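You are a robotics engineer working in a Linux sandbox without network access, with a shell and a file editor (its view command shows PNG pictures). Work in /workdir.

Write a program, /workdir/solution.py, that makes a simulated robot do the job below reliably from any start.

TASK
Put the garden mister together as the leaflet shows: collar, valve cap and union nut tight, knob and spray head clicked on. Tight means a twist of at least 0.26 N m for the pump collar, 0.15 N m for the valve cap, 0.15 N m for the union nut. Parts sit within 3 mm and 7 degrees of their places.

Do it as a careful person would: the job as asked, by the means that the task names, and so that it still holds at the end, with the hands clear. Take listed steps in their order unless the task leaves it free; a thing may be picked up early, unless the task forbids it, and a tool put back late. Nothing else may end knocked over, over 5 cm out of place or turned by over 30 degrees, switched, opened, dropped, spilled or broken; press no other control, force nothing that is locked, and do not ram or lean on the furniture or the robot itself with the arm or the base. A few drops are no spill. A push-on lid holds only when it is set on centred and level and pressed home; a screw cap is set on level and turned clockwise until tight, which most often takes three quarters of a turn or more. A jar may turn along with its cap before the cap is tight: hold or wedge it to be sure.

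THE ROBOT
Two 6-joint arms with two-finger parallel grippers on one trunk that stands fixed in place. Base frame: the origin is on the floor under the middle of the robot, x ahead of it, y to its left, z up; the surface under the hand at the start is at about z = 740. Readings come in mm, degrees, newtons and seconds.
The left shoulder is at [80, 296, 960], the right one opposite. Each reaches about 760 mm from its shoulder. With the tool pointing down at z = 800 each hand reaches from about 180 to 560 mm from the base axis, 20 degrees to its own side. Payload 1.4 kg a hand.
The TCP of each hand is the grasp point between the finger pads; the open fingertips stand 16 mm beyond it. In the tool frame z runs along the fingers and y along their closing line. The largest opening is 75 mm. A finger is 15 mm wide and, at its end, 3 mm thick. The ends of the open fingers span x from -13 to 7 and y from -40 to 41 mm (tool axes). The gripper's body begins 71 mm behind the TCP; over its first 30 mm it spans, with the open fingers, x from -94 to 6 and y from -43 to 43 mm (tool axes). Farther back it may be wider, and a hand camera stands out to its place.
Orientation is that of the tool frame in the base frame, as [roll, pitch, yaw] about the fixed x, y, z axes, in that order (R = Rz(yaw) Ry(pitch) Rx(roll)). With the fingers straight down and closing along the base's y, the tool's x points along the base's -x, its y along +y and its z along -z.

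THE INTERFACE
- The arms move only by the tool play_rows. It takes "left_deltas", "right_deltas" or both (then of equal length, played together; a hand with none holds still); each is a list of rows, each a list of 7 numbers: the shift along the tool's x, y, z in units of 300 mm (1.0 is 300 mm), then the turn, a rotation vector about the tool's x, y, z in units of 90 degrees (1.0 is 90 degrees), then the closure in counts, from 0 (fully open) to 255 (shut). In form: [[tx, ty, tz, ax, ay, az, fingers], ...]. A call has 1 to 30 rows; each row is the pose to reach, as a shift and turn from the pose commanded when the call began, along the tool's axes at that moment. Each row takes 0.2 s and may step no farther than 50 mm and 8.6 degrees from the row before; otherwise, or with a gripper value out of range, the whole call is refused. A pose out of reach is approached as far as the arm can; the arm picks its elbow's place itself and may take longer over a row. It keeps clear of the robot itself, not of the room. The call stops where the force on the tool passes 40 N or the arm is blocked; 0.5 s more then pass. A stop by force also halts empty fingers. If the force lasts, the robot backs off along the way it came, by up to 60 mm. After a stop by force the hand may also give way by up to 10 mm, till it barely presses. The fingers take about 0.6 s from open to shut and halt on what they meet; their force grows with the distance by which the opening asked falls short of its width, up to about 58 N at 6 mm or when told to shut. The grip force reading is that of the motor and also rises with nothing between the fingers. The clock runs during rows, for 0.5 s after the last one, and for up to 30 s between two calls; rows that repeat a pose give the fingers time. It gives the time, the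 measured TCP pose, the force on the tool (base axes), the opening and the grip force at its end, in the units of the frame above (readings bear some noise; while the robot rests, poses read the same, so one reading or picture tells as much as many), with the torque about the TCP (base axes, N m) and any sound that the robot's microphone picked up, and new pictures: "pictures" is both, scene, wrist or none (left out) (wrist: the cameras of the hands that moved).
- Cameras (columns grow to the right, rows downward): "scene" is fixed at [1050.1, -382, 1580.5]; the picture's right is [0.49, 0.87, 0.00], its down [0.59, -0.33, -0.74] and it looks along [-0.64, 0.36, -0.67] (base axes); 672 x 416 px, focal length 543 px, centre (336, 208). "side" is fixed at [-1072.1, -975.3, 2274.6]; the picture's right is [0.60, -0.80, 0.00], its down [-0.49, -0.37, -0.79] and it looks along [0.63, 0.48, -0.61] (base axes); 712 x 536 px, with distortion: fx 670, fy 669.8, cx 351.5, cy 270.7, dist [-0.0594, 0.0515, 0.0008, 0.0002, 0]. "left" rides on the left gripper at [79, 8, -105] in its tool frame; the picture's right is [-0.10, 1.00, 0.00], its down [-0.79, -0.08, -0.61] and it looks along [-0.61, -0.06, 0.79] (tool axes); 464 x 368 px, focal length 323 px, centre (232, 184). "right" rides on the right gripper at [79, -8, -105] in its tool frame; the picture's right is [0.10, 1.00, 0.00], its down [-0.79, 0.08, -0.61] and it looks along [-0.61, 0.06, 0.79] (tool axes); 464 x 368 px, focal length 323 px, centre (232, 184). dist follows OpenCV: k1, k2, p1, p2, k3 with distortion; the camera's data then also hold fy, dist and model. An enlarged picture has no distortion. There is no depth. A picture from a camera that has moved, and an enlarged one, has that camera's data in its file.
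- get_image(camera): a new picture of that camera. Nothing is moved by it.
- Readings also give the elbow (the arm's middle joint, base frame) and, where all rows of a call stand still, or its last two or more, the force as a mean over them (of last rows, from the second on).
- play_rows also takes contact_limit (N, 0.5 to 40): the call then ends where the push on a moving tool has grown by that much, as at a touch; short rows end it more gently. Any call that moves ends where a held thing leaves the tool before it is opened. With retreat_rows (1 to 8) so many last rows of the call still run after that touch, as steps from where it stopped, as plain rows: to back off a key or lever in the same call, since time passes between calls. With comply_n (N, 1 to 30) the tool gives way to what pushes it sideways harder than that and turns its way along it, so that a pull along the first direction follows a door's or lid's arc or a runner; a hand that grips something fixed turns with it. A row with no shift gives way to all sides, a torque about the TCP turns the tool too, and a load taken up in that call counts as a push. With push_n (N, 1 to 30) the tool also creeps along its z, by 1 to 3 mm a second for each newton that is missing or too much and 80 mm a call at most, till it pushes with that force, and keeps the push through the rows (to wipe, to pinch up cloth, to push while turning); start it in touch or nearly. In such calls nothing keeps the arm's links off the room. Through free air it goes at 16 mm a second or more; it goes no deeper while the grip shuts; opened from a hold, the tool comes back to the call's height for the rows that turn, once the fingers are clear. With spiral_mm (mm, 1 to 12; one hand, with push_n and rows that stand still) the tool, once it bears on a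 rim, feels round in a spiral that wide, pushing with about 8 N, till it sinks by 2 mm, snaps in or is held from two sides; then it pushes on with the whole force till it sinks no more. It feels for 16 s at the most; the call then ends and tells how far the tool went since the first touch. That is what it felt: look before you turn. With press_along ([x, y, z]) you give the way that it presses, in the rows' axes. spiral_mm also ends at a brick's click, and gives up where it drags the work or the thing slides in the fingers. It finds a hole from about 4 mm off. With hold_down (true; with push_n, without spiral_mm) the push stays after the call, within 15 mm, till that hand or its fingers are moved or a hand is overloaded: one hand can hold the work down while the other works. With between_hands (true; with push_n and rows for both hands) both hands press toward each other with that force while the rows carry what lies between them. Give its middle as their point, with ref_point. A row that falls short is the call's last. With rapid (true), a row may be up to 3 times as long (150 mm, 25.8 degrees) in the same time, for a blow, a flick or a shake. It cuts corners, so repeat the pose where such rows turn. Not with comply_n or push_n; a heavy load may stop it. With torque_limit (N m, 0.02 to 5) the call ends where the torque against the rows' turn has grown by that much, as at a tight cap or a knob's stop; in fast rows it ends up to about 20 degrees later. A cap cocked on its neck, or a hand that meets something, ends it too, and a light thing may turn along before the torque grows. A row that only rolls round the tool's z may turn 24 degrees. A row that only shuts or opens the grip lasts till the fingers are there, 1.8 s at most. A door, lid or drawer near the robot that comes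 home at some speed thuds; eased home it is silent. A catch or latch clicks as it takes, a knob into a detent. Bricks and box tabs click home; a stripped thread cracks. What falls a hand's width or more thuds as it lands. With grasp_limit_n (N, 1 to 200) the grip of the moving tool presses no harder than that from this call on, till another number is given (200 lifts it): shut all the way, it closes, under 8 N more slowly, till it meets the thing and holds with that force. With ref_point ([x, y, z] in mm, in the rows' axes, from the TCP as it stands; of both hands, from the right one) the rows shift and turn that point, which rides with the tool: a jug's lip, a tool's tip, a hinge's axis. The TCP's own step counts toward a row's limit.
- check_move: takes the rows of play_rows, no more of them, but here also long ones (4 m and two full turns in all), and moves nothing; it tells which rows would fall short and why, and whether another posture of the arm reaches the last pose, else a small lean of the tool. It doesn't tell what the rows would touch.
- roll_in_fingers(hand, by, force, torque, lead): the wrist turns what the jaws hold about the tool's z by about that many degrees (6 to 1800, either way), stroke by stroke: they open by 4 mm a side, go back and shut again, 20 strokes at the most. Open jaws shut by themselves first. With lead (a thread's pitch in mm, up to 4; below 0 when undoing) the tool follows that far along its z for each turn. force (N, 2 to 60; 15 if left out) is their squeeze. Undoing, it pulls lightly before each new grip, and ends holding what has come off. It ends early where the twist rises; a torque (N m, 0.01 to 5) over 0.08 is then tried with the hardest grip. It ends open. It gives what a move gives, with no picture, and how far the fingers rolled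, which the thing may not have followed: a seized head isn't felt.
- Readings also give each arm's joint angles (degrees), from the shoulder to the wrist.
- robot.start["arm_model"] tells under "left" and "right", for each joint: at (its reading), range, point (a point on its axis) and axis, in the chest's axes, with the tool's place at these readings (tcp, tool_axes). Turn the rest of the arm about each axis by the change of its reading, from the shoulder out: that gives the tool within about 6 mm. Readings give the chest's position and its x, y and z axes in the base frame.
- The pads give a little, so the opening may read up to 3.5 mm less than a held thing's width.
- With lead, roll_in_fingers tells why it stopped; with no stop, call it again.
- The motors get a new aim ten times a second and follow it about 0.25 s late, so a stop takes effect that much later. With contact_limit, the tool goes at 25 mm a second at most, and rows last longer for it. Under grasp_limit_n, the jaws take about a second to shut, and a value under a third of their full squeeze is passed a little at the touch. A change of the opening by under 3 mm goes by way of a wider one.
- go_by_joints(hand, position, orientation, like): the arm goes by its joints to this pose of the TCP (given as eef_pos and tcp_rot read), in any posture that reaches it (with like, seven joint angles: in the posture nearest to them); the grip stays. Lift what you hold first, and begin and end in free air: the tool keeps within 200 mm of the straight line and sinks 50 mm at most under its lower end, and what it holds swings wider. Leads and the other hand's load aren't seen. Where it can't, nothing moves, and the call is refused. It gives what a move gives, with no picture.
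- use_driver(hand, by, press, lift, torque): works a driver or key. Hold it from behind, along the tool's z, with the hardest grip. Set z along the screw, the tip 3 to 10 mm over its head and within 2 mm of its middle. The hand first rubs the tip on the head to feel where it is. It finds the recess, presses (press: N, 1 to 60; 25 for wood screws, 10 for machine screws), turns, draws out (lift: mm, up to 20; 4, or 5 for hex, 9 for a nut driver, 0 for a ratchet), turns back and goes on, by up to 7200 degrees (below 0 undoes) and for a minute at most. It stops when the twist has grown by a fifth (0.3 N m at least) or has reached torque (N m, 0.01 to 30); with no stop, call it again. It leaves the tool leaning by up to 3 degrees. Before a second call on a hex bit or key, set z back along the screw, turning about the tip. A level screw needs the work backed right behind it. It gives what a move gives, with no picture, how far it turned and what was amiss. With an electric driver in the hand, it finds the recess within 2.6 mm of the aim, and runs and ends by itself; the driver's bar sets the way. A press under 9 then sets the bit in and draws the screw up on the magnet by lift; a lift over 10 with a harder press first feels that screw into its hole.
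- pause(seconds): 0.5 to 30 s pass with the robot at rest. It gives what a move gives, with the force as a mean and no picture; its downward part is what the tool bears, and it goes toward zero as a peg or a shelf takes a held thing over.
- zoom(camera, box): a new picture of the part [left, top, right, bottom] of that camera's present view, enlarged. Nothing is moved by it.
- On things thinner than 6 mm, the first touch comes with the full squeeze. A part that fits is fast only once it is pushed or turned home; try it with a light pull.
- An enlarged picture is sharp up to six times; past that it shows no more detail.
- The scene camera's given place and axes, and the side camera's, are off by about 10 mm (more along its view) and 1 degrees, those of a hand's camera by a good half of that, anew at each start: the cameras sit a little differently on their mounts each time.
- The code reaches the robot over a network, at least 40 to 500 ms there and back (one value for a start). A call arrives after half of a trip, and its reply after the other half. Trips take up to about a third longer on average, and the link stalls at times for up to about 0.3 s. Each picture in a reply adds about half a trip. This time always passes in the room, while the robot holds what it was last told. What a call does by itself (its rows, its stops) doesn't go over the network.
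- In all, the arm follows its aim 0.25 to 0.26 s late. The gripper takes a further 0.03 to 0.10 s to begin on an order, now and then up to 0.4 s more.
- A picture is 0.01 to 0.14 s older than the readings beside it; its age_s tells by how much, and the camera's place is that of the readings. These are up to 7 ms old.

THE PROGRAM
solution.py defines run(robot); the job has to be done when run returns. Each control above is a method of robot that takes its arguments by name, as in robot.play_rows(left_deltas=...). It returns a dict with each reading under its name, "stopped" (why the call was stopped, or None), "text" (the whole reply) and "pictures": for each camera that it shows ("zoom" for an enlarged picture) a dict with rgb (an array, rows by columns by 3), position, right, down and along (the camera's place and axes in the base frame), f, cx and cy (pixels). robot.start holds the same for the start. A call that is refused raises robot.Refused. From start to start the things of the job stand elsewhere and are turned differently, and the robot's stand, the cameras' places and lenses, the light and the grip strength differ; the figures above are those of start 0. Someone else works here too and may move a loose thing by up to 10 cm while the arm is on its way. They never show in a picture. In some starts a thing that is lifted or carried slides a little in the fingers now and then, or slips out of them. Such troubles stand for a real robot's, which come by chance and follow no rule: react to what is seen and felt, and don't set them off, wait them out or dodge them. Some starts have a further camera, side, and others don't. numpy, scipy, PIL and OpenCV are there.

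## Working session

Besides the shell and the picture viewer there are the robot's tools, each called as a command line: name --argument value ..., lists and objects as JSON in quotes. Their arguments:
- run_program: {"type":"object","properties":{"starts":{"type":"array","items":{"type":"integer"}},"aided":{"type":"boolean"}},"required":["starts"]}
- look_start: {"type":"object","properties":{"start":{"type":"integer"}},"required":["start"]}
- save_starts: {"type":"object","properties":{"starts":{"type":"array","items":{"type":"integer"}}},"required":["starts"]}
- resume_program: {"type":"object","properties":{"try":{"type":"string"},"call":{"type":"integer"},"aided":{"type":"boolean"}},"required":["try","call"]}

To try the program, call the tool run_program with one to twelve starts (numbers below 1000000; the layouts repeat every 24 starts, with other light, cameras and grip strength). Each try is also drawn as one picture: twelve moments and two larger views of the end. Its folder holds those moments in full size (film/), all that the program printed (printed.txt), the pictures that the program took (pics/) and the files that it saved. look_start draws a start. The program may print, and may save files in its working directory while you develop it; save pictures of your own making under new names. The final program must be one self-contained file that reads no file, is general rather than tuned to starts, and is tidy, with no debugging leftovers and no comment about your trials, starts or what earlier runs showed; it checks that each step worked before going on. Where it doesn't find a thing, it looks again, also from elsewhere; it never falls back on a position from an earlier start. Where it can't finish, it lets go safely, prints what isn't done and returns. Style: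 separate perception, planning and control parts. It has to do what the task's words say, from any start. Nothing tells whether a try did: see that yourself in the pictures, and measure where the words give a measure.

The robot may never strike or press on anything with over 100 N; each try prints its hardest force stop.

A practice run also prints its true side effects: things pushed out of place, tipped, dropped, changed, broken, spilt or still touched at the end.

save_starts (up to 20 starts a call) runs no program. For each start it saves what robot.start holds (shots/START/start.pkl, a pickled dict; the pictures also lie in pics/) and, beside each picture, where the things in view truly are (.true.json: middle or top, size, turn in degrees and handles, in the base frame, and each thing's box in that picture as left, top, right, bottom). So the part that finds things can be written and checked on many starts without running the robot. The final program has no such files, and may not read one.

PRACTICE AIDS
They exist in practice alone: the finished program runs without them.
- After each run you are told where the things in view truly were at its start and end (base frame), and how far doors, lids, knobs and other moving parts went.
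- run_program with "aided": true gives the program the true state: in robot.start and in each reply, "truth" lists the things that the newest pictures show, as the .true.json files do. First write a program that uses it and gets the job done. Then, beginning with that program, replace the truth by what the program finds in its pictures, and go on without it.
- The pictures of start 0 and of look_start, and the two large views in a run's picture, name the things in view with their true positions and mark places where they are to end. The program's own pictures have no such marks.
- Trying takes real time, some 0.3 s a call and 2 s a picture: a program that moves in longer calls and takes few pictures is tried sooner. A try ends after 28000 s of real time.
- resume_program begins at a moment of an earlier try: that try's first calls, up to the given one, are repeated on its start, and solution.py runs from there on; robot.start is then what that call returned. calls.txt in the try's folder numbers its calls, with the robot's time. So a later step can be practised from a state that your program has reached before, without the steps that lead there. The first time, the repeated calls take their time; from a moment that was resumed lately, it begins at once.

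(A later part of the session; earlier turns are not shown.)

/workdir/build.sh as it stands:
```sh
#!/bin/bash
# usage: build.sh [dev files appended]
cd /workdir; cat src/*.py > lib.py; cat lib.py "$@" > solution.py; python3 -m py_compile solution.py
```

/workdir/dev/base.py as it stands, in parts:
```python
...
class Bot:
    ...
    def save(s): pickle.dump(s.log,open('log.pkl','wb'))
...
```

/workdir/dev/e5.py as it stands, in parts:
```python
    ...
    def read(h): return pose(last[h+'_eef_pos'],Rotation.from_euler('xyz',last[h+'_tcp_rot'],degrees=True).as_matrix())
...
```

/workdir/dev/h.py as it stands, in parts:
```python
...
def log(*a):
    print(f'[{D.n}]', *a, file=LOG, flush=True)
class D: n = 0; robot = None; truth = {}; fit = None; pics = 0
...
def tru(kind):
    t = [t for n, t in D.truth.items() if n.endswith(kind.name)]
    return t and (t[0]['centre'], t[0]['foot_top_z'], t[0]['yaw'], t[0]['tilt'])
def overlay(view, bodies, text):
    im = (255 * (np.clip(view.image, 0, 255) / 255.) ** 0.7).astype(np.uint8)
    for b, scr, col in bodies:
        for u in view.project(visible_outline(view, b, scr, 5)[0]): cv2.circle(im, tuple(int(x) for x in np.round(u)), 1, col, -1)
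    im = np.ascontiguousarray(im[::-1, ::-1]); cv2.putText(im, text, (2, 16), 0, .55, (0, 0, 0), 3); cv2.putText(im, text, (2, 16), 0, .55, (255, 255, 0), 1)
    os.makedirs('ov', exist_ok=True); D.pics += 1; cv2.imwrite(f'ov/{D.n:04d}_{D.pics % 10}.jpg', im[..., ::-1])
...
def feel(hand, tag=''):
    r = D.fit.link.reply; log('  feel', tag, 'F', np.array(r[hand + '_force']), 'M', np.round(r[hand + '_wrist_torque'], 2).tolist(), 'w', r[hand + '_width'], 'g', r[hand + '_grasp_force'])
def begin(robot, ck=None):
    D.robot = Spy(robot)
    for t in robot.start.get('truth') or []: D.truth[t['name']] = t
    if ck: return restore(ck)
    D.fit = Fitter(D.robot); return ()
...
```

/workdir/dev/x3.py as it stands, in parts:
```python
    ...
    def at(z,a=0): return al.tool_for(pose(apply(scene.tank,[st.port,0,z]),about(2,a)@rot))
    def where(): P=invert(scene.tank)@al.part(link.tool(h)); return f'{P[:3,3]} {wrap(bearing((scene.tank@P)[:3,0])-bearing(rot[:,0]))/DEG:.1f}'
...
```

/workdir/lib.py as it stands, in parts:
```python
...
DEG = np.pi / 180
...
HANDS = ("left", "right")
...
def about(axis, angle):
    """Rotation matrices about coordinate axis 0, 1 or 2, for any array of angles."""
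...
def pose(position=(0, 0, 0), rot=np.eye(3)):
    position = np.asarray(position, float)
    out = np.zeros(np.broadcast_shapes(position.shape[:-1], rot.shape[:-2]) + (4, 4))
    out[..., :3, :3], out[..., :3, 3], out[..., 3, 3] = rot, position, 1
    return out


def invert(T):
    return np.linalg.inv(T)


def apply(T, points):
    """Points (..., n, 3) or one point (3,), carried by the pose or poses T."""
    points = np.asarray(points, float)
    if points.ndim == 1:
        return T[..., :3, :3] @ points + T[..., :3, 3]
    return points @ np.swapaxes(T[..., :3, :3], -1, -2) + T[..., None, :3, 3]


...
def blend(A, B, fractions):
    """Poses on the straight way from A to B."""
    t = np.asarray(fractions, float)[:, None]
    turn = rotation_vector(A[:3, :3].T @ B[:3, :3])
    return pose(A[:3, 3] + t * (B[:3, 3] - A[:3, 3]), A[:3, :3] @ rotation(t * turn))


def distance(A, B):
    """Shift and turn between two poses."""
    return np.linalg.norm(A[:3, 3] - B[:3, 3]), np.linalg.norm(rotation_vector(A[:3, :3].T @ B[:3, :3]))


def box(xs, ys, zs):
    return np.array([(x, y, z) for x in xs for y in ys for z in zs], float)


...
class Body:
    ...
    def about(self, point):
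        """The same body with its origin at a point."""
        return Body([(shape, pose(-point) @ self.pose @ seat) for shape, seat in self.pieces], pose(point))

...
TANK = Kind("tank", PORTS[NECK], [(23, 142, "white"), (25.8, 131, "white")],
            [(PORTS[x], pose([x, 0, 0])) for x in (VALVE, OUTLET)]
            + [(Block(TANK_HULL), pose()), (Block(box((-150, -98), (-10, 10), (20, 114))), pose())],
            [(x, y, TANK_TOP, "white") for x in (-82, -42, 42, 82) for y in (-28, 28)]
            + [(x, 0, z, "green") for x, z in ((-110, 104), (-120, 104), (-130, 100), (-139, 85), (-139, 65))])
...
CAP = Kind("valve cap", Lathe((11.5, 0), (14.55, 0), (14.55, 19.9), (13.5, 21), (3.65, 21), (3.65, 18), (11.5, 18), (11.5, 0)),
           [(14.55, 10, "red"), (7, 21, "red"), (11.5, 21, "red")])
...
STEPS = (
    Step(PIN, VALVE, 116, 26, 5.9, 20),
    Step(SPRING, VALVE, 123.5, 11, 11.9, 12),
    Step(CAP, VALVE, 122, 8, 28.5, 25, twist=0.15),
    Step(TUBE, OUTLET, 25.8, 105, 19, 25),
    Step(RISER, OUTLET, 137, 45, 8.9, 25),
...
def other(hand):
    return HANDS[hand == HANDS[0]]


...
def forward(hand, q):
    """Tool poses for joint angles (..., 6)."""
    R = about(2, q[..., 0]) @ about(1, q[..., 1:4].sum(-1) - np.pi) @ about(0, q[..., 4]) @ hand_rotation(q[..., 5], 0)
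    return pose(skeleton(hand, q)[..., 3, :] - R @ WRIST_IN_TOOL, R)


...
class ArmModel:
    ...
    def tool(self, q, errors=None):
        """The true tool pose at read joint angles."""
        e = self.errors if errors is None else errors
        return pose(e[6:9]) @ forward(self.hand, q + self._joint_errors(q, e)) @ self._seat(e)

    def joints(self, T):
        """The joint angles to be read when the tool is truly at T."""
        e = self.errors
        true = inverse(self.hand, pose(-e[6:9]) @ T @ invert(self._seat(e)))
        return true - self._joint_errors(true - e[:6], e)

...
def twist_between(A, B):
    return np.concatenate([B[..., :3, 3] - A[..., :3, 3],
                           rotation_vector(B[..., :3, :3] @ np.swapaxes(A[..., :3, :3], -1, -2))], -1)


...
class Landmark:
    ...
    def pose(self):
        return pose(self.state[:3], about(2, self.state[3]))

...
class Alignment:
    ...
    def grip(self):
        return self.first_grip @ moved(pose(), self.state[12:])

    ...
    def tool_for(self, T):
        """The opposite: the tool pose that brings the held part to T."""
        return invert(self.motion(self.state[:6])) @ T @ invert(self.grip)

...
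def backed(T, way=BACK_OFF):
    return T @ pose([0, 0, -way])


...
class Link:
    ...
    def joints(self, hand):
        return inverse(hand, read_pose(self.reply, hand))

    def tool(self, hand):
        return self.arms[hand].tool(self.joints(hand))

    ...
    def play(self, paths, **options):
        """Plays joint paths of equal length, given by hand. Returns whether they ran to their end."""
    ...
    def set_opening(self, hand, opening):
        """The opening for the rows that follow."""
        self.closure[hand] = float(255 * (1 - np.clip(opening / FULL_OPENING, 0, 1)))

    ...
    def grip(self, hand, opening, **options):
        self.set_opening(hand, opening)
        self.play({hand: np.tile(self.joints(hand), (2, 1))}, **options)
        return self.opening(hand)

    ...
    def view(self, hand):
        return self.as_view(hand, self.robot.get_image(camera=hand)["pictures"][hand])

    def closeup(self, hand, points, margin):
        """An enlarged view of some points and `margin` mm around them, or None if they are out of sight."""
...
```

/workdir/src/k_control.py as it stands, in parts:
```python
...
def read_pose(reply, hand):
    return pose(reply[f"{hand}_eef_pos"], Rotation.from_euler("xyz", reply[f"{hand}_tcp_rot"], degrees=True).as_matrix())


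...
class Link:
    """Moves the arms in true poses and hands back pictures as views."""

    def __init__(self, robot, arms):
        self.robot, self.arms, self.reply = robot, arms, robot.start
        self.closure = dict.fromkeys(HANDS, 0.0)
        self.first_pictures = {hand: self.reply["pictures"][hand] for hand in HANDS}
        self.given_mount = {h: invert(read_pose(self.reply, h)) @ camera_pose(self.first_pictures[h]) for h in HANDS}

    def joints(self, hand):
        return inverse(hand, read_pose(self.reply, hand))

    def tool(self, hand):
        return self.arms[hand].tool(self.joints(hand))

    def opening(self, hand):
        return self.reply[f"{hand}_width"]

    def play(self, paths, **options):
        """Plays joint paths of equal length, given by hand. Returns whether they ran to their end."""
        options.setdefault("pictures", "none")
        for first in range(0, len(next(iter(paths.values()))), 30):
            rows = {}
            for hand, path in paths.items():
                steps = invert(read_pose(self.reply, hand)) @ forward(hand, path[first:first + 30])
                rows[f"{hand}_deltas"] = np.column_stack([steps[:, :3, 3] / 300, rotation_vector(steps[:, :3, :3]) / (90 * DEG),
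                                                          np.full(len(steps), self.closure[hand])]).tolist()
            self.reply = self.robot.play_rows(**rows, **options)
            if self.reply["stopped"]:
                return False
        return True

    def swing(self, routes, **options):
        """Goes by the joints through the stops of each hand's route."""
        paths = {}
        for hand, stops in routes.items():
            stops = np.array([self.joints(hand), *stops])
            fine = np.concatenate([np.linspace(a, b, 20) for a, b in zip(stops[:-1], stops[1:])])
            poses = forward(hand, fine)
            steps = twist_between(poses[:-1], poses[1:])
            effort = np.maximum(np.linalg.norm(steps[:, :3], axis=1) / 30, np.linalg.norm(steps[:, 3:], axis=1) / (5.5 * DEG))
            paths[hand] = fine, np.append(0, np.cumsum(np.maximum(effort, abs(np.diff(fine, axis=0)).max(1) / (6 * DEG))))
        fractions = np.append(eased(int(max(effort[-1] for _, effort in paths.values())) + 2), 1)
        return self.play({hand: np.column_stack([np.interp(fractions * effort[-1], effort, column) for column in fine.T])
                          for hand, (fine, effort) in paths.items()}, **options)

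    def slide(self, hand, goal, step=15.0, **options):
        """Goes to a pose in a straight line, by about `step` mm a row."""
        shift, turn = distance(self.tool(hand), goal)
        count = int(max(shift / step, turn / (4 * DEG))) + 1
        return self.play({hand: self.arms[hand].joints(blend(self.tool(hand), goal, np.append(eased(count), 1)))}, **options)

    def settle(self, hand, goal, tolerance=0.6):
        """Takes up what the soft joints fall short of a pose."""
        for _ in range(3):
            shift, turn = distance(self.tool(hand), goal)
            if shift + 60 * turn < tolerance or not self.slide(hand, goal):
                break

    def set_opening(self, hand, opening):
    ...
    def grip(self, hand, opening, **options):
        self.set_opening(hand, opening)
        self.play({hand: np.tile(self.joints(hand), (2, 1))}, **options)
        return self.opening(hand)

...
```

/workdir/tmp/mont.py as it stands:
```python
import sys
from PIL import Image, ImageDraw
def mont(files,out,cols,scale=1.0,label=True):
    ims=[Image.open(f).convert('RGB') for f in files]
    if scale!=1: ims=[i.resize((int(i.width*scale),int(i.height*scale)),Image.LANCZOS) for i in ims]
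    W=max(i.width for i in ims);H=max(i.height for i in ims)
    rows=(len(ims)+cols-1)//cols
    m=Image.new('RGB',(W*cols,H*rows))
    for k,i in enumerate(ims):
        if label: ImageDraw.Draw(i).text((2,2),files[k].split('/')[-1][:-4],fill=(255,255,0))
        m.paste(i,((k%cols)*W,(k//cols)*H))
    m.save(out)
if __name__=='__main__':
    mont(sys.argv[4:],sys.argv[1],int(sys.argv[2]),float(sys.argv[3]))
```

resume_program --try "013_start2" --call 126 --aided true

```text
start 2: the program ran to its end; ended at 309 s after 66 calls; force stops 0; side effects: none; picture: runs/014_start2/film.png
truly, at the start (base frame, mm): garden mister tank middle [518.0, -31.0, 811.0], turned -85.0 degrees; neck seal middle [551.0, 233.0, 748.0], turned 152.0 degrees; pump barrel middle [433.0, 473.0, 790.0], turned -135.0 degrees; pump plunger middle [391.0, 303.0, 811.0], turned 125.0 degrees; guide bush middle [336.0, -40.0, 752.0], turned -175.0 degrees; valve pin middle [358.0, -111.0, 759.0], turned -105.0 degrees; valve spring middle [385.0, -36.0, 750.0], turned 85.0 degrees; dip tube middle [585.0, -270.0, 802.0], turned -90.0 degrees; riser pipe middle [472.0, -188.0, 777.0], turned 29.0 degrees; pump collar middle [353.0, 61.0, 755.0], turned 77.0 degrees; pump knob middle [306.0, 327.0, 755.0], turned 17.0 degrees; valve cap middle [679.0, -488.0, 751.0], turned 5.0 degrees; union nut middle [482.0, -420.0, 757.0], turned 58.0 degrees; spray head middle [537.0, -416.0, 759.0], turned -157.0 degrees; parts tray middle [485.0, -340.0, 757.0], turned -90.0 degrees; parts tray middle [485.0, 290.0, 746.0], turned -90.0 degrees
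truly, at the end (base frame, mm): garden mister tank middle [543.0, -8.0, 811.0], turned -84.0 degrees; neck seal middle [551.0, 233.0, 748.0], turned 152.0 degrees; pump barrel middle [433.0, 473.0, 790.0], turned -135.0 degrees; pump plunger middle [391.0, 303.0, 811.0], turned 125.0 degrees; guide bush middle [336.0, -40.0, 752.0], turned -175.0 degrees; valve pin middle [552.0, -101.0, 875.0], turned -112.0 degrees; valve spring middle [552.0, -101.0, 873.0], turned -15.0 degrees; dip tube middle [585.0, -270.0, 802.0], turned -90.0 degrees; riser pipe middle [472.0, -188.0, 777.0], turned 29.0 degrees; pump collar middle [353.0, 61.0, 755.0], turned 77.0 degrees; pump knob middle [306.0, 327.0, 755.0], turned 17.0 degrees; valve cap middle [552.0, -101.0, 879.0], turned -77.0 degrees; union nut middle [482.0, -420.0, 757.0], turned 58.0 degrees; spray head middle [537.0, -416.0, 759.0], turned -157.0 degrees; parts tray middle [485.0, -340.0, 757.0], turned -90.0 degrees; garden mister leaflet middle [805.0, -18.0, 873.0], turned -101.0 degrees
```

```bash
cd /workdir && cat runs/014_start2/log.txt | cut -c1-250
```

```text
[126] yaw 40.0 (90, 140)
[128]   feel [ 66.2   1.6 129.5] -0.0 F [ 0.9 -1.4  3.9] M [0.04, 0.14, -0.02] w 27.7 g 23.4
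[129]   feel [ 66.4   3.  129.7] -19.6 F [ 1.4 -0.5  2.4] M [-0.06, -0.02, -0.02] w 27.7 g 23.2
[130]   feel [ 68.    1.3 129.2] -39.8 F [-1.8 -1.   1.5] M [-0.09, -0.1, 0.04] w 27.7 g 23.8
[131]   feel [ 67.7  -0.  128.8] -59.9 F [-2.1 -2.5  1.5] M [-0.03, -0.09, 0.03] w 27.7 g 23.7
[133] truth ([527.0, -125.0, 881.0], [870.0, 892.0], -20.0, 0) ([520.0, -32.0, 811.0], [740.0, 882.0], -86.0, 0)
[136]   feel [ 65.1  -0.9 127.2] -19.3 F [0.9 0.6 2.8] M [-0.01, 0.0, 0.0] w 27.8 g 20.8
[137]   feel [ 67.8  -1.7 126.9] -39.7 F [-2.9 -1.  -0.7] M [-0.02, -0.09, 0.02] w 27.7 g 20.6
[138]   feel [ 66.8  -2.3 127. ] -59.9 F [-2.  -1.1 -2.4] M [-0.06, -0.07, 0.07] w 27.7 g 20.4
[140] truth ([523.0, -125.0, 881.0], [870.0, 891.0], -80.0, 0) ([519.0, -31.0, 811.0], [740.0, 882.0], -88.0, 0)
[143]   feel [ 65.8   2.4 128.7] -19.1 F [0.3 0.9 3.2] M [-0.15, -0.06, 0.06] w 27.7 g 23.2
[144]   feel [ 68.4  -0.1 128.6] -40.4 F [-0.3  0.3  1.6] M [-0.19, 0.02, -0.02] w 27.8 g 22.8
[145]   feel [ 69.3   0.2 128. ] -60.2 F [-0.4 -1.6  2. ] M [-0.14, 0.07, -0.03] w 27.7 g 22.7
[147] truth ([524.0, -126.0, 880.0], [870.0, 891.0], -140.0, 0) ([527.0, -32.0, 811.0], [740.0, 882.0], -92.0, 0)
[150]   feel [ 66.7   2.  127.8] -19.3 F [ 0.4 -0.4  3.3] M [-0.07, 0.01, 0.03] w 27.8 g 23.7
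[151]   feel [ 67.8  -0.6 127.4] -40.2 F [ 0.1 -1.1  1.1] M [-0.05, -0.02, 0.02] w 27.8 g 23.5
[152]   feel [ 68.7  -0.9 126.8] -60.0 F [-1.7 -1.8  2.5] M [0.11, 0.02, 0.04] w 27.8 g 23.3
[154] truth ([523.0, -126.0, 880.0], [869.0, 891.0], 160.0, 0) ([526.0, -32.0, 811.0], [740.0, 882.0], -92.0, 0)
[157]   feel [ 66.4   1.8 128.1] -19.5 F [1.1 0.4 1.8] M [-0.07, 0.07, 0.03] w 27.8 g 21.2
[158]   feel [ 67.8   0.5 127.2] -40.2 F [-1.5 -0.6  0.6] M [0.0, -0.04, 0.08] w 27.8 g 21.9
[159]   feel [ 68.9  -0.8 126.8] -59.9 F [-1.7 -2.1  1.3] M [-0.08, -0.05, 0.06] w 27.8 g 21.3
[161] truth ([522.0, -126.0, 880.0], [869.0, 890.0], 100.0, 0) ([526.0, -32.0, 811.0], [740.0, 882.0], -93.0, 0)
[164]   feel [ 66.2   2.1 126.7] -19.4 F [-0.9 -0.3  3. ] M [-0.1, -0.05, 0.06] w 27.8 g 22.7
[165]   feel [ 68.7  -0.3 126.2] -40.0 F [-2.7 -2.2  2.7] M [0.01, 0.0, 0.04] w 27.8 g 23.3
[166]   feel [ 69.1   0.3 125.9] -59.6 F [-1.7 -2.6  1.6] M [0.01, 0.05, 0.01] w 27.8 g 23.0
[168] truth ([522.0, -125.0, 879.0], [869.0, 890.0], 40.0, 0) ([529.0, -31.0, 811.0], [740.0, 882.0], -94.0, 0)
[171]   feel [ 67.1   1.1 125.3] -19.5 F [2.2 0.7 0.2] M [-0.16, -0.05, 0.03] w 27.8 g 21.5
[172]   feel [ 68.2  -1.7 125. ] -39.7 F [-2.2 -1.1 -1.9] M [-0.14, -0.13, 0.03] w 27.8 g 21.3
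[173]   feel [ 68.5  -1.4 124.7] -60.4 F [-1.4 -2.3 -0.2] M [-0.03, -0.02, 0.03] w 27.8 g 21.7
[175] truth ([522.0, -125.0, 879.0], [868.0, 890.0], -21.0, 0) ([532.0, -32.0, 811.0], [740.0, 882.0], -96.0, 0)
[178]   feel [ 67.1   3.8 127.8] -19.4 F [-1.3  0.2  4.9] M [-0.06, 0.07, 0.01] w 27.8 g 22.1
[179]   feel [ 68.4   3.  127.2] -40.7 F [-1.3 -1.4  1.3] M [0.02, -0.04, 0.08] w 27.8 g 21.5
[180]   feel [ 69.9   2.3 126.2] -58.6 F [-1.6 -2.   4. ] M [0.02, -0.08, 0.04] w 27.8 g 21.4
[182] truth ([523.0, -126.0, 879.0], [868.0, 889.0], -79.0, 0) ([532.0, -32.0, 811.0], [740.0, 882.0], -96.0, 0)
[185]   feel [ 66.3  -2.  121.9] -19.5 F [ 0.8  0.5 -0.3] M [-0.02, 0.03, 0.02] w 0.0 g 34.7
[186]   feel [ 66.8   2.3 128.5] -39.9 F [-2.6 -0.1  0.4] M [0.0, -0.05, 0.0] w 0.0 g 34.8
[187]   feel [ 65.    1.8 124.7] -59.2 F [0.4 0.2 0.7] M [0.01, -0.03, 0.0] w 0.0 g 34.9
[189] truth ([552.0, -101.0, 879.0], [868.0, 889.0], -77.0, 0) ([543.0, -8.0, 811.0], [740.0, 882.0], -84.0, 0)
```

```bash
cd /workdir && ls runs/014_start2/pics | grep png | tail -4; ls runs/014_start2/film; tail -12 runs/014_start2/calls.txt; rm -f tmp/v.png; python3 - <<'E'
from PIL import Image
import glob
fs=sorted(glob.glob('/workdir/runs/014_start2/pics/*left.png'))
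fs=[fs[-9],fs[-3],fs[-2],fs[-1]]
m=Image.new('RGB',(464*4,368))
for i,f in enumerate(fs): m.paste(Image.open(f).rotate(180).crop((116,160,348,344)).resize((464,368),Image.LANCZOS),(464*i,0))
m.save('/workdir/tmp/v.png')
E
```

```text
195_left.png
203_left.png
211_left.png
219_left.png
00_0s.png
01_21s.png
02_65s.png
03_84s.png
04_102s.png
05_125s.png
06_144s.png
07_169s.png
08_205s.png
09_241s.png
10_270s.png
11_309s.png
181 289.6 s play_rows
182 289.7 s get_image
183 292.4 s play_rows
184 294.9 s play_rows
185 296.7 s play_rows
186 298.5 s play_rows
187 300.3 s play_rows
188 301.5 s play_rows
189 301.5 s get_image
190 304.2 s play_rows
191 306.8 s play_rows
192 308.5 s play_rows
```

View /workdir/tmp/v.png

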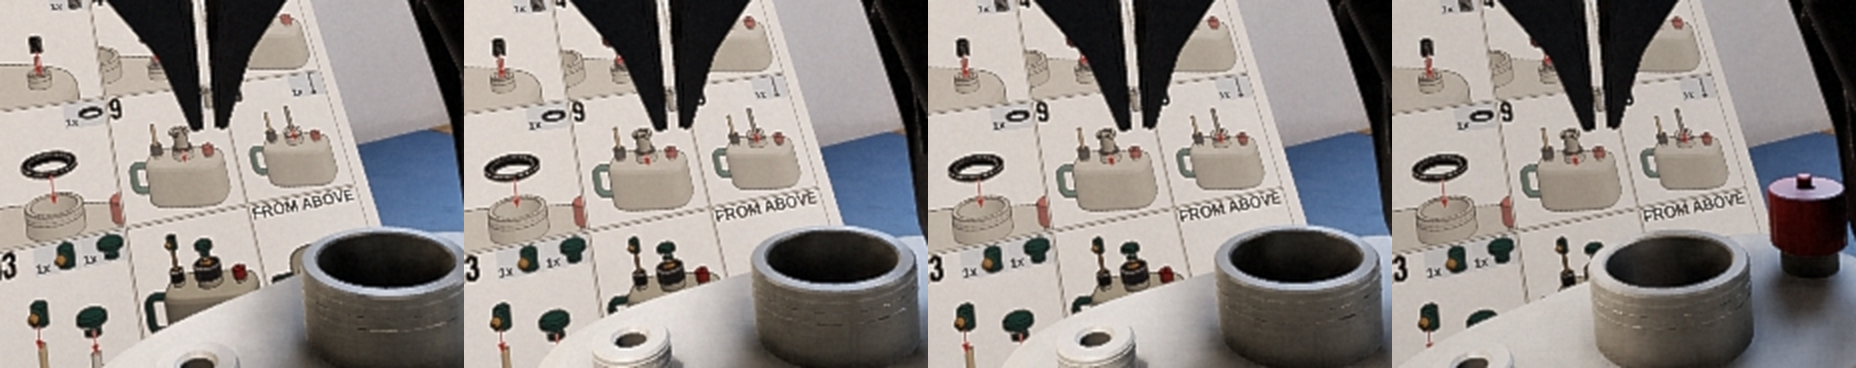

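```bash
cd /workdir && python3 - <<'E'
s=open('dev/x3.py').read()
s=s[:s.index("    rl=run")]+'''    D.n=182; link.set_opening(h,st.width+9); z=128.5; k=7
    def see(): 
        v=link.closeup(h,apply(link.tool(h),box((-20,30),(-30,30),(0,40))),3); overlay(v,[],'own'); link.view(other(h)); log('truth',tru(CAP),tru(TANK),where())
    see()
    link.play({h:scene.arms[h].joints(np.array([at(z+1.5-k*.5,a*DEG) for a in np.r_[np.linspace(-60,0,10)[1:],0]]))}); feel(h); see()
    link.grip(h,0,grasp_limit_n=25); feel(h); see()
'''
open('dev/x4.py','w').write(s)
E
./build.sh dev/h.py dev/x4.py
```

```text
(no output)
```

resume_program --try "014_start2" --call 182 --aided true

```text
start 2: the program ran to its end; ended at 296 s after 8 calls; force stops 0; side effects: mister valve cap is still touched; picture: runs/015_start2/film.png
truly, at the start (base frame, mm): garden mister tank middle [518.0, -31.0, 811.0], turned -85.0 degrees; neck seal middle [551.0, 233.0, 748.0], turned 152.0 degrees; pump barrel middle [433.0, 473.0, 790.0], turned -135.0 degrees; pump plunger middle [391.0, 303.0, 811.0], turned 125.0 degrees; guide bush middle [336.0, -40.0, 752.0], turned -175.0 degrees; valve pin middle [358.0, -111.0, 759.0], turned -105.0 degrees; valve spring middle [385.0, -36.0, 750.0], turned 85.0 degrees; dip tube middle [585.0, -270.0, 802.0], turned -90.0 degrees; riser pipe middle [472.0, -188.0, 777.0], turned 29.0 degrees; pump collar middle [353.0, 61.0, 755.0], turned 77.0 degrees; pump knob middle [306.0, 327.0, 755.0], turned 17.0 degrees; valve cap middle [679.0, -488.0, 751.0], turned 5.0 degrees; union nut middle [482.0, -420.0, 757.0], turned 58.0 degrees; spray head middle [537.0, -416.0, 759.0], turned -157.0 degrees; parts tray middle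 [485.0, -340.0, 757.0], turned -90.0 degrees; parts tray middle [485.0, 290.0, 746.0], turned -90.0 degrees
truly, at the end (base frame, mm): garden mister tank middle [536.0, -19.0, 811.0], turned -91.0 degrees; neck seal middle [551.0, 233.0, 748.0], turned 152.0 degrees; pump barrel middle [433.0, 473.0, 790.0], turned -135.0 degrees; pump plunger middle [391.0, 303.0, 811.0], turned 125.0 degrees; guide bush middle [336.0, -40.0, 752.0], turned -175.0 degrees; valve pin middle [533.0, -113.0, 875.0], turned -118.0 degrees; dip tube middle [585.0, -270.0, 802.0], turned -90.0 degrees; riser pipe middle [472.0, -188.0, 777.0], turned 29.0 degrees; pump collar middle [353.0, 61.0, 755.0], turned 77.0 degrees; pump knob middle [306.0, 327.0, 755.0], turned 17.0 degrees; valve cap middle [533.0, -113.0, 879.0], turned -74.0 degrees; union nut middle [482.0, -420.0, 757.0], turned 58.0 degrees; spray head middle [537.0, -416.0, 759.0], turned -157.0 degrees; parts tray middle [485.0, -340.0, 757.0], turned -90.0 degrees; garden mister leaflet middle [805.0, -18.0, 873.0], turned -101.0 degrees; parts tray middle [485.0, 290.0, 746.0], turned -90.0 degrees
```

```bash
cd /workdir && cat runs/015_start2/log.txt | cut -c1-250; rm tmp/v.png; python3 tmp/mont.py tmp/v.png 3 1 runs/015_start2/ov/*
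```

```text
[184] truth ([523.0, -126.0, 879.0], [868.0, 889.0], -79.0, 0) ([532.0, -32.0, 811.0], [740.0, 882.0], -96.0, 0) [ 70.4   1.7 126.7] -58.6
[185]   feel  F [-2.4 -0.7 -1.4] M [0.0, 0.0, -0.02] w 37.8 g 0.8
[187] truth ([532.0, -122.0, 879.0], [868.0, 889.0], -75.0, 0) ([535.0, -28.0, 811.0], [740.0, 882.0], -92.0, 0) [ 66.  -10.6 115.9] -0.1
[188]   feel  F [-1.4 -0.7  0.5] M [0.01, -0.01, 0.0] w 0.0 g 31.6
[190] truth ([533.0, -113.0, 879.0], [868.0, 889.0], -74.0, 0) ([536.0, -19.0, 811.0], [740.0, 882.0], -91.0, 0) [ 64.3 -10.9 115.9] 0.6
```

View /workdir/tmp/v.png

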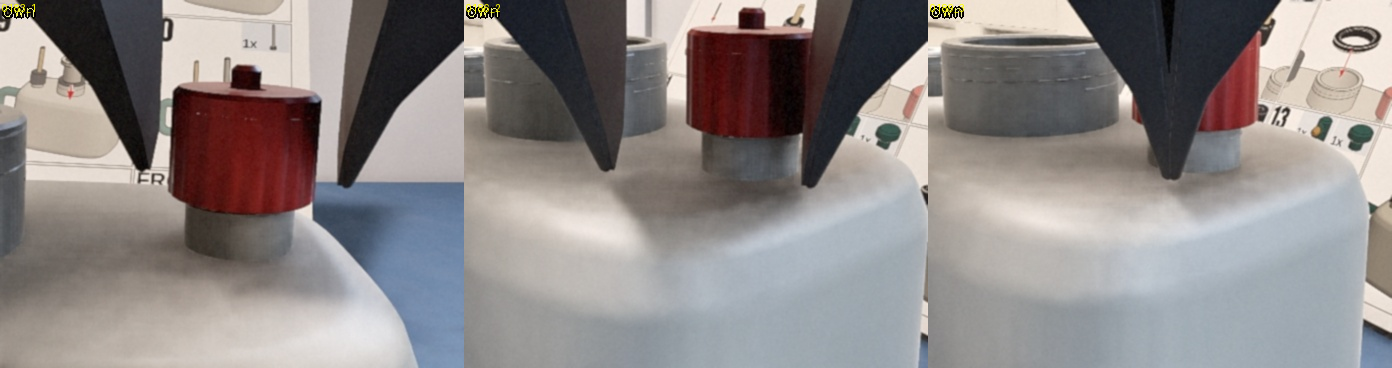

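```bash
cd /workdir && python3 - <<'E'
s=open('src/k_control.py').read()
s=s.replace('''    """Moves the arms in true poses and hands back pictures as views."""
''','''    """Moves the arms in true poses and hands back pictures as views.

    `aims` are the joint angles at which the arms would come to rest in free air; in touch with something they differ
    from the readings.
    """
''')
s=s.replace('''
    def joints(self, hand):''','''        self.aims = {hand: self.joints(hand) for hand in HANDS}

    def joints(self, hand):''',1)
s=s.replace('''    def opening(self''','''    def aim(self, hand):
        return self.arms[hand].tool(self.aims[hand])

    def opening(self''',1)
s=s.replace("steps = invert(read_pose(self.reply, hand)) @ forward","steps = invert(forward(hand, self.aims[hand])) @ forward")
s=s.replace('''            if self.reply["stopped"]:
                return False
''','''            cut_short = self.reply["stopped"] or "out of reach" in self.reply["text"]
            for hand, path in paths.items():
                self.aims[hand] = self.joints(hand) if cut_short else path[first:first + 30][-1]
            if cut_short:
                return False
''')
s=s.replace('''            stops = np.array([self.joints(hand), *stops])''','''            stops = np.array([self.aims[hand], *stops])''')
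s=s.replace('''distance(self.tool(hand), goal)
        count''','''distance(self.aim(hand), goal)
        count''').replace("blend(self.tool(hand), goal,","blend(self.aim(hand), goal,")
s=s.replace('''            if shift + 60 * turn < tolerance or not self.slide(hand, goal):
                break
''','''            if shift + 60 * turn < tolerance:
                break
            self.aims[hand] = self.joints(hand)
            self.slide(hand, goal)
''').replace("tolerance=0.6","tolerance=0.9")
s=s.replace("np.tile(self.joints(hand), (2, 1))","np.tile(self.aims[hand], (2, 1))")
open('src/k_control.py','w').write(s)
E
cat > dev/x3.py <<'E'
@guarded
def run(robot):
    al,g,T=begin(robot,'/workdir/runs/013_start2/ck_cap_al.pkl'); f=D.fit; link,scene=f.link,f.scene; link.reply=robot.start; st=STEPS[2]; h=g.hand
    link.aims={x:link.joints(x) for x in HANDS}
    rot=about(2,g.place_yaw-g.pick_yaw)@T[:3,:3]
    def at(z,a=0): return al.tool_for(pose(apply(scene.tank,[st.port,0,z]),about(2,a)@rot))
    def where(): return str(twist_between(link.aim(h),link.tool(h))*[1,1,1,57,57,57])
    for z in (150,140,134,131,129,127,125,123,129,134,129): link.slide(h,at(z),step=3); feel(h,f'{z} '+where())
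    z=129
    for k in range(14):
        for a0 in (0,-30):
            path=np.array([at(z+a/360*2,a*DEG) for a in np.r_[np.linspace(a0,a0-30,11)[1:],a0-30]])
            ok=link.play({h:scene.arms[h].joints(path)},torque_limit=.3)
            if a0 or not ok: feel(h,where())
            if not ok: break
        z-=1/3
        link.grip(h,st.width+10); link.view(other(h)); log('truth',tru(CAP),tru(TANK),where())
        if not ok: break
        link.play({h:scene.arms[h].joints(np.array([at(z,a*DEG) for a in np.r_[np.linspace(a0-30,0,10)[1:],0]]))}); log('back',where())
        link.grip(h,0,grasp_limit_n=25)
    link.slide(h,backed(link.tool(h)))
E
./build.sh dev/h.py dev/x3.py
```

```text
(no output)
```

resume_program --try "013_start2" --call 126 --aided true

```text
start 2: the program ran to its end; ended at 372 s after 96 calls; force stops 0; side effects: mister valve cap is still touched; picture: runs/016_start2/film.png
truly, at the start (base frame, mm): garden mister tank middle [518.0, -31.0, 811.0], turned -85.0 degrees; neck seal middle [551.0, 233.0, 748.0], turned 152.0 degrees; pump barrel middle [433.0, 473.0, 790.0], turned -135.0 degrees; pump plunger middle [391.0, 303.0, 811.0], turned 125.0 degrees; guide bush middle [336.0, -40.0, 752.0], turned -175.0 degrees; valve pin middle [358.0, -111.0, 759.0], turned -105.0 degrees; valve spring middle [385.0, -36.0, 750.0], turned 85.0 degrees; dip tube middle [585.0, -270.0, 802.0], turned -90.0 degrees; riser pipe middle [472.0, -188.0, 777.0], turned 29.0 degrees; pump collar middle [353.0, 61.0, 755.0], turned 77.0 degrees; pump knob middle [306.0, 327.0, 755.0], turned 17.0 degrees; valve cap middle [679.0, -488.0, 751.0], turned 5.0 degrees; union nut middle [482.0, -420.0, 757.0], turned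 58.0 degrees; spray head middle [537.0, -416.0, 759.0], turned -157.0 degrees; parts tray middle [485.0, -340.0, 757.0], turned -90.0 degrees; parts tray middle [485.0, 290.0, 746.0], turned -90.0 degrees
truly, at the end (base frame, mm): garden mister tank middle [484.0, -80.0, 840.0], turned -98.0 degrees; neck seal middle [551.0, 233.0, 748.0], turned 152.0 degrees; pump barrel middle [433.0, 473.0, 790.0], turned -135.0 degrees; pump plunger middle [391.0, 303.0, 811.0], turned 125.0 degrees; guide bush middle [336.0, -40.0, 752.0], turned -175.0 degrees; valve pin middle [479.0, -165.0, 915.0], turned -126.0 degrees; valve spring middle [478.0, -166.0, 913.0], turned -30.0 degrees; dip tube middle [585.0, -270.0, 802.0], turned -90.0 degrees; riser pipe middle [457.0, -201.0, 756.0], turned 4.0 degrees; pump collar middle [353.0, 61.0, 755.0], turned 77.0 degrees; pump knob middle [306.0, 327.0, 755.0], turned 17.0 degrees; valve cap middle [478.0, -165.0, 917.0], turned -79.0 degrees; union nut middle [482.0, -420.0, 757.0], turned 58.0 degrees; spray head middle [537.0, -416.0, 759.0], turned -157.0 degrees; parts tray middle [485.0, -340.0, 757.0], turned -90.0 degrees; garden mister leaflet middle [805.0, -18.0, 873.0], turned -101.0 degrees
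```

```bash
cd /workdir && cat runs/016_start2/log.txt | sed 's/\.0\b//g; s/  */ /g' | cut -c1-250
```

```text
[127] feel 150 [ 0.8 -0.1 3.9 0.3 -0.3 0.1] F [0.8 0.3 0.1] M [-0.01, 0.03, 0.01] w 27.7 g 23.7
[128] feel 140 [ 0.8 -0.4 3.1 0.3 -0.2 0. ] F [0.4 0. 0.7] M [0, 0.02, -0.03] w 27.7 g 23.4
[129] feel 134 [ 0.2 -0.2 2.9 0.3 -0.3 -0. ] F [-0.1 -0.4 0.4] M [0.02, -0.01, -0.01] w 27.7 g 23.8
[130] feel 131 [ 0.3 -0.1 3.2 0.2 -0.2 0.1] F [ 0.2 -0.7 1. ] M [0.04, 0.02, 0] w 27.7 g 23.3
[131] feel 129 [-0.2 -0.8 2.8 0.3 -0.2 0. ] F [-0.6 -0.6 1.2] M [0.03, 0.02, 0] w 27.7 g 23.6
[132] feel 127 [-0.3 -1.6 2.8 0.1 -0.2 -0.1] F [-1. -1.3 2.9] M [0.04, 0.04, 0.01] w 27.7 g 23.6
[133] feel 125 [ 0.8 -0.6 4.3 0.2 -0.4 -0.1] F [-2.2 -1.5 3.9] M [0.02, 0.14, 0] w 27.7 g 23.8
[134] feel 123 [ 2.4 0.4 5.9 0.4 -0.8 0.1] F [-1.4 -0.4 4.4] M [-0.02, 0.08, 0.01] w 27.7 g 23.8
[135] feel 129 [ 2.5 0.5 1.3 0.4 -0.8 0.1] F [-0.2 1.1 -1.9] M [0, -0.13, 0] w 27.7 g 22.7
[136] feel 134 [-0.4 -0.5 -2. 0.1 0. 0.1] F [ 0.7 0.6 -2.2] M [0.02, -0.15, -0.02] w 27.7 g 23.3
[137] feel 129 [ 0.1 -1.1 1.6 0.1 -0.2 0. ] F [ 1.1 0.1 -0.1] M [-0.02, -0.09, 0] w 27.7 g 23.4
[139] feel [-1.6 -1.5 1.1 -0.7 0.1 0.8] F [-2.3 -1.2 -1.8] M [-0.12, -0.05, 0.02] w 27.7 g 23.5
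[141] truth ([525, -126, 881], [870, 892], -20, 0) ([518, -32, 811], [740, 882], -85, 0) [-1.3 -0.8 1. -0.4 -0.2 0.2]
[142] back [ 1.6 0.1 3.8 0.1 -1. -0.3]
[145] feel [ 1.2 -2.6 3.5 -0.4 -0.5 0.1] F [-1.1 -2.3 0.2] M [0.01, -0.06, 0.05] w 27.7 g 23
[147] truth ([523, -126, 881], [870, 891], -80, 0) ([517, -32, 811], [740, 882], -87, 0) [ 1.3 -1.2 3.5 -0.2 -0.5 0.1]
[148] back [ 2. 0.2 2.6 0.2 -0.7 -0.4]
[151] feel [ 0.6 -1.5 2.6 -0.2 -0.2 0.1] F [-2.2 -1.7 0. ] M [0.01, -0.11, 0.03] w 27.7 g 23.5
[153] truth ([522, -125, 880], [870, 891], -140, 0) ([518, -31, 811], [740, 882], -88, 0) [ 0.8 -0.9 2.4 -0.2 -0.4 0.2]
[154] back [ 1.4 -0.4 3.3 0.3 -0.9 -0.3]
[157] feel [ 1.3 -1.4 2.8 -0.2 -0.2 -0. ] F [-1.5 -1.3 -1. ] M [0.04, -0.1, 0.01] w 27.7 g 22.1
[159] truth ([522, -124, 880], [869, 891], 160, 0) ([519, -30, 811], [740, 882], -88, 0) [ 1.6 0.9 2.7 -0.1 -0.6 0.2]
[160] back [ 1.5 0.1 4.2 0.4 -0.6 -0.3]
[163] feel [ 0.4 -1.3 1.9 -0.3 -0.3 0.2] F [-0.5 -2.6 0. ] M [0.03, 0.02, -0.01] w 27.8 g 22.6
[165] truth ([523, -125, 880], [869, 890], 101, 0) ([519, -31, 811], [740, 882], -88, 0) [ 1.5 -1.3 2.7 0. -0.5 -0.1]
[166] back [ 1.5 0.4 3.4 0.1 -0.6 -0.4]
[169] feel [ 0.8 -2.1 2.1 -0.3 -0.5 0.5] F [-0.9 -1.3 -0.7] M [-0.2, 0.06, -0.05] w 27.8 g 22.9
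[171] truth ([523, -126, 879], [869, 890], 41, 0) ([520, -32, 811], [740, 882], -88, 0) [ 1.8 -0.7 3.1 -0. -0.5 0.2]
[172] back [ 1.8 0.6 2.7 0. -0.6 -0.4]
[175] feel [ 0.9 -1.6 2.8 -0.3 -0.3 0.4] F [-2.5 -2.5 -0.1] M [0, -0.08, 0.05] w 27.7 g 22.9
[177] truth ([521, -125, 879], [868, 890], -19, 0) ([521, -31, 811], [740, 882], -90, 0) [ 1.5 0.4 3.9 0.1 -0.5 0.2]
[178] back [ 2.2 -0.5 3.8 0.3 -0.7 -0.4]
[181] feel [ 1.5 -2.4 3. -0.5 -0.3 -0. ] F [-2.1 -2.4 0.8] M [0.11, -0.09, 0.02] w 27.7 g 22.4
[183] truth ([523, -126, 879], [868, 889], -79, 0) ([521, -32, 811], [740, 882], -89, 0) [ 1.1 -0.8 3.1 -0.4 -0.4 0. ]
[184] back [ 1.5 -0.2 1.9 0.1 -0.5 -0.4]
[187] feel [ 0.7 -1.4 1.9 -0.2 -0.2 0.2] F [-0.3 -0.7 0.9] M [0.06, -0.11, 0.03] w 27.8 g 22.9
[189] truth ([522, -125, 878], [868, 889], -139, 0) ([523, -31, 811], [740, 882], -90, 0) [ 0.9 -0.8 1.5 -0.1 -0.3 0.2]
[190] back [ 1.8 -1. 3.3 0.3 -0.9 -0.3]
[193] feel [ 2.2 -1.4 3.4 -0.2 -0.7 0.1] F [ 0. -2.6 1.5] M [0.07, -0.09, 0.1] w 27.7 g 21.6
[195] truth ([524, -124, 878], [867, 889], 161, 0) ([523, -30, 811], [740, 882], -89, 0) [ 2. -1. 3.4 -0.1 -0.6 0.2]
[196] back [ 1.8 0.3 4. 0.2 -0.6 -0.4]
[199] feel [ 0.2 -0.4 2. -0.2 -0.2 0.4] F [-1.5 -2.3 -0.5] M [0.1, -0.04, 0.05] w 27.8 g 22.4
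[201] truth ([523, -124, 878], [867, 888], 101, 0) ([523, -30, 811], [740, 882], -90, 0) [ 0.2 -0.4 2. -0. -0.3 0.3]
[202] back [ 1.7 0.4 3.2 0.2 -0.5 -0.3]
[205] feel [ 0.1 -0.7 2.6 -0.1 -0.2 0.2] F [-0.8 -0.3 -0.4] M [0, -0.04, 0.05] w 27.7 g 21.8
[207] truth ([522, -124, 877], [867, 888], 41, 0) ([523, -30, 811], [740, 882], -91, 0) [-0. -0.7 2.5 -0.1 -0.2 0. ]
[208] back [ 2. 0.2 2.9 0.3 -0.5 -0.5]
[211] feel [-0.1 -1.3 1.8 -0.3 -0.1 0.3] F [-2.5 -2.4 0.9] M [0.14, -0.06, 0.02] w 27.8 g 22.2
[213] truth ([522, -125, 877], [866, 888], -19, 0) ([524, -31, 811], [740, 882], -91, 0) [-0.2 -1.1 2. -0. -0.2 -0. ]
[214] back [ 1.9 1.1 3.2 0.1 -0.6 -0.5]
[217] feel [ 0.1 -1.2 2.7 -0.1 -0.3 0.4] F [-1.6 -2. -0.5] M [0.07, -0.06, 0.03] w 27.8 g 22.3
[219] truth ([521, -124, 877], [866, 887], -78, 0) ([524, -30, 811], [740, 882], -92, 0) [-0. -0.5 2.7 -0.1 -0.4 0.3]
[220] back [ 1.7 1.3 3.7 0.1 -0.5 -0.3]
```

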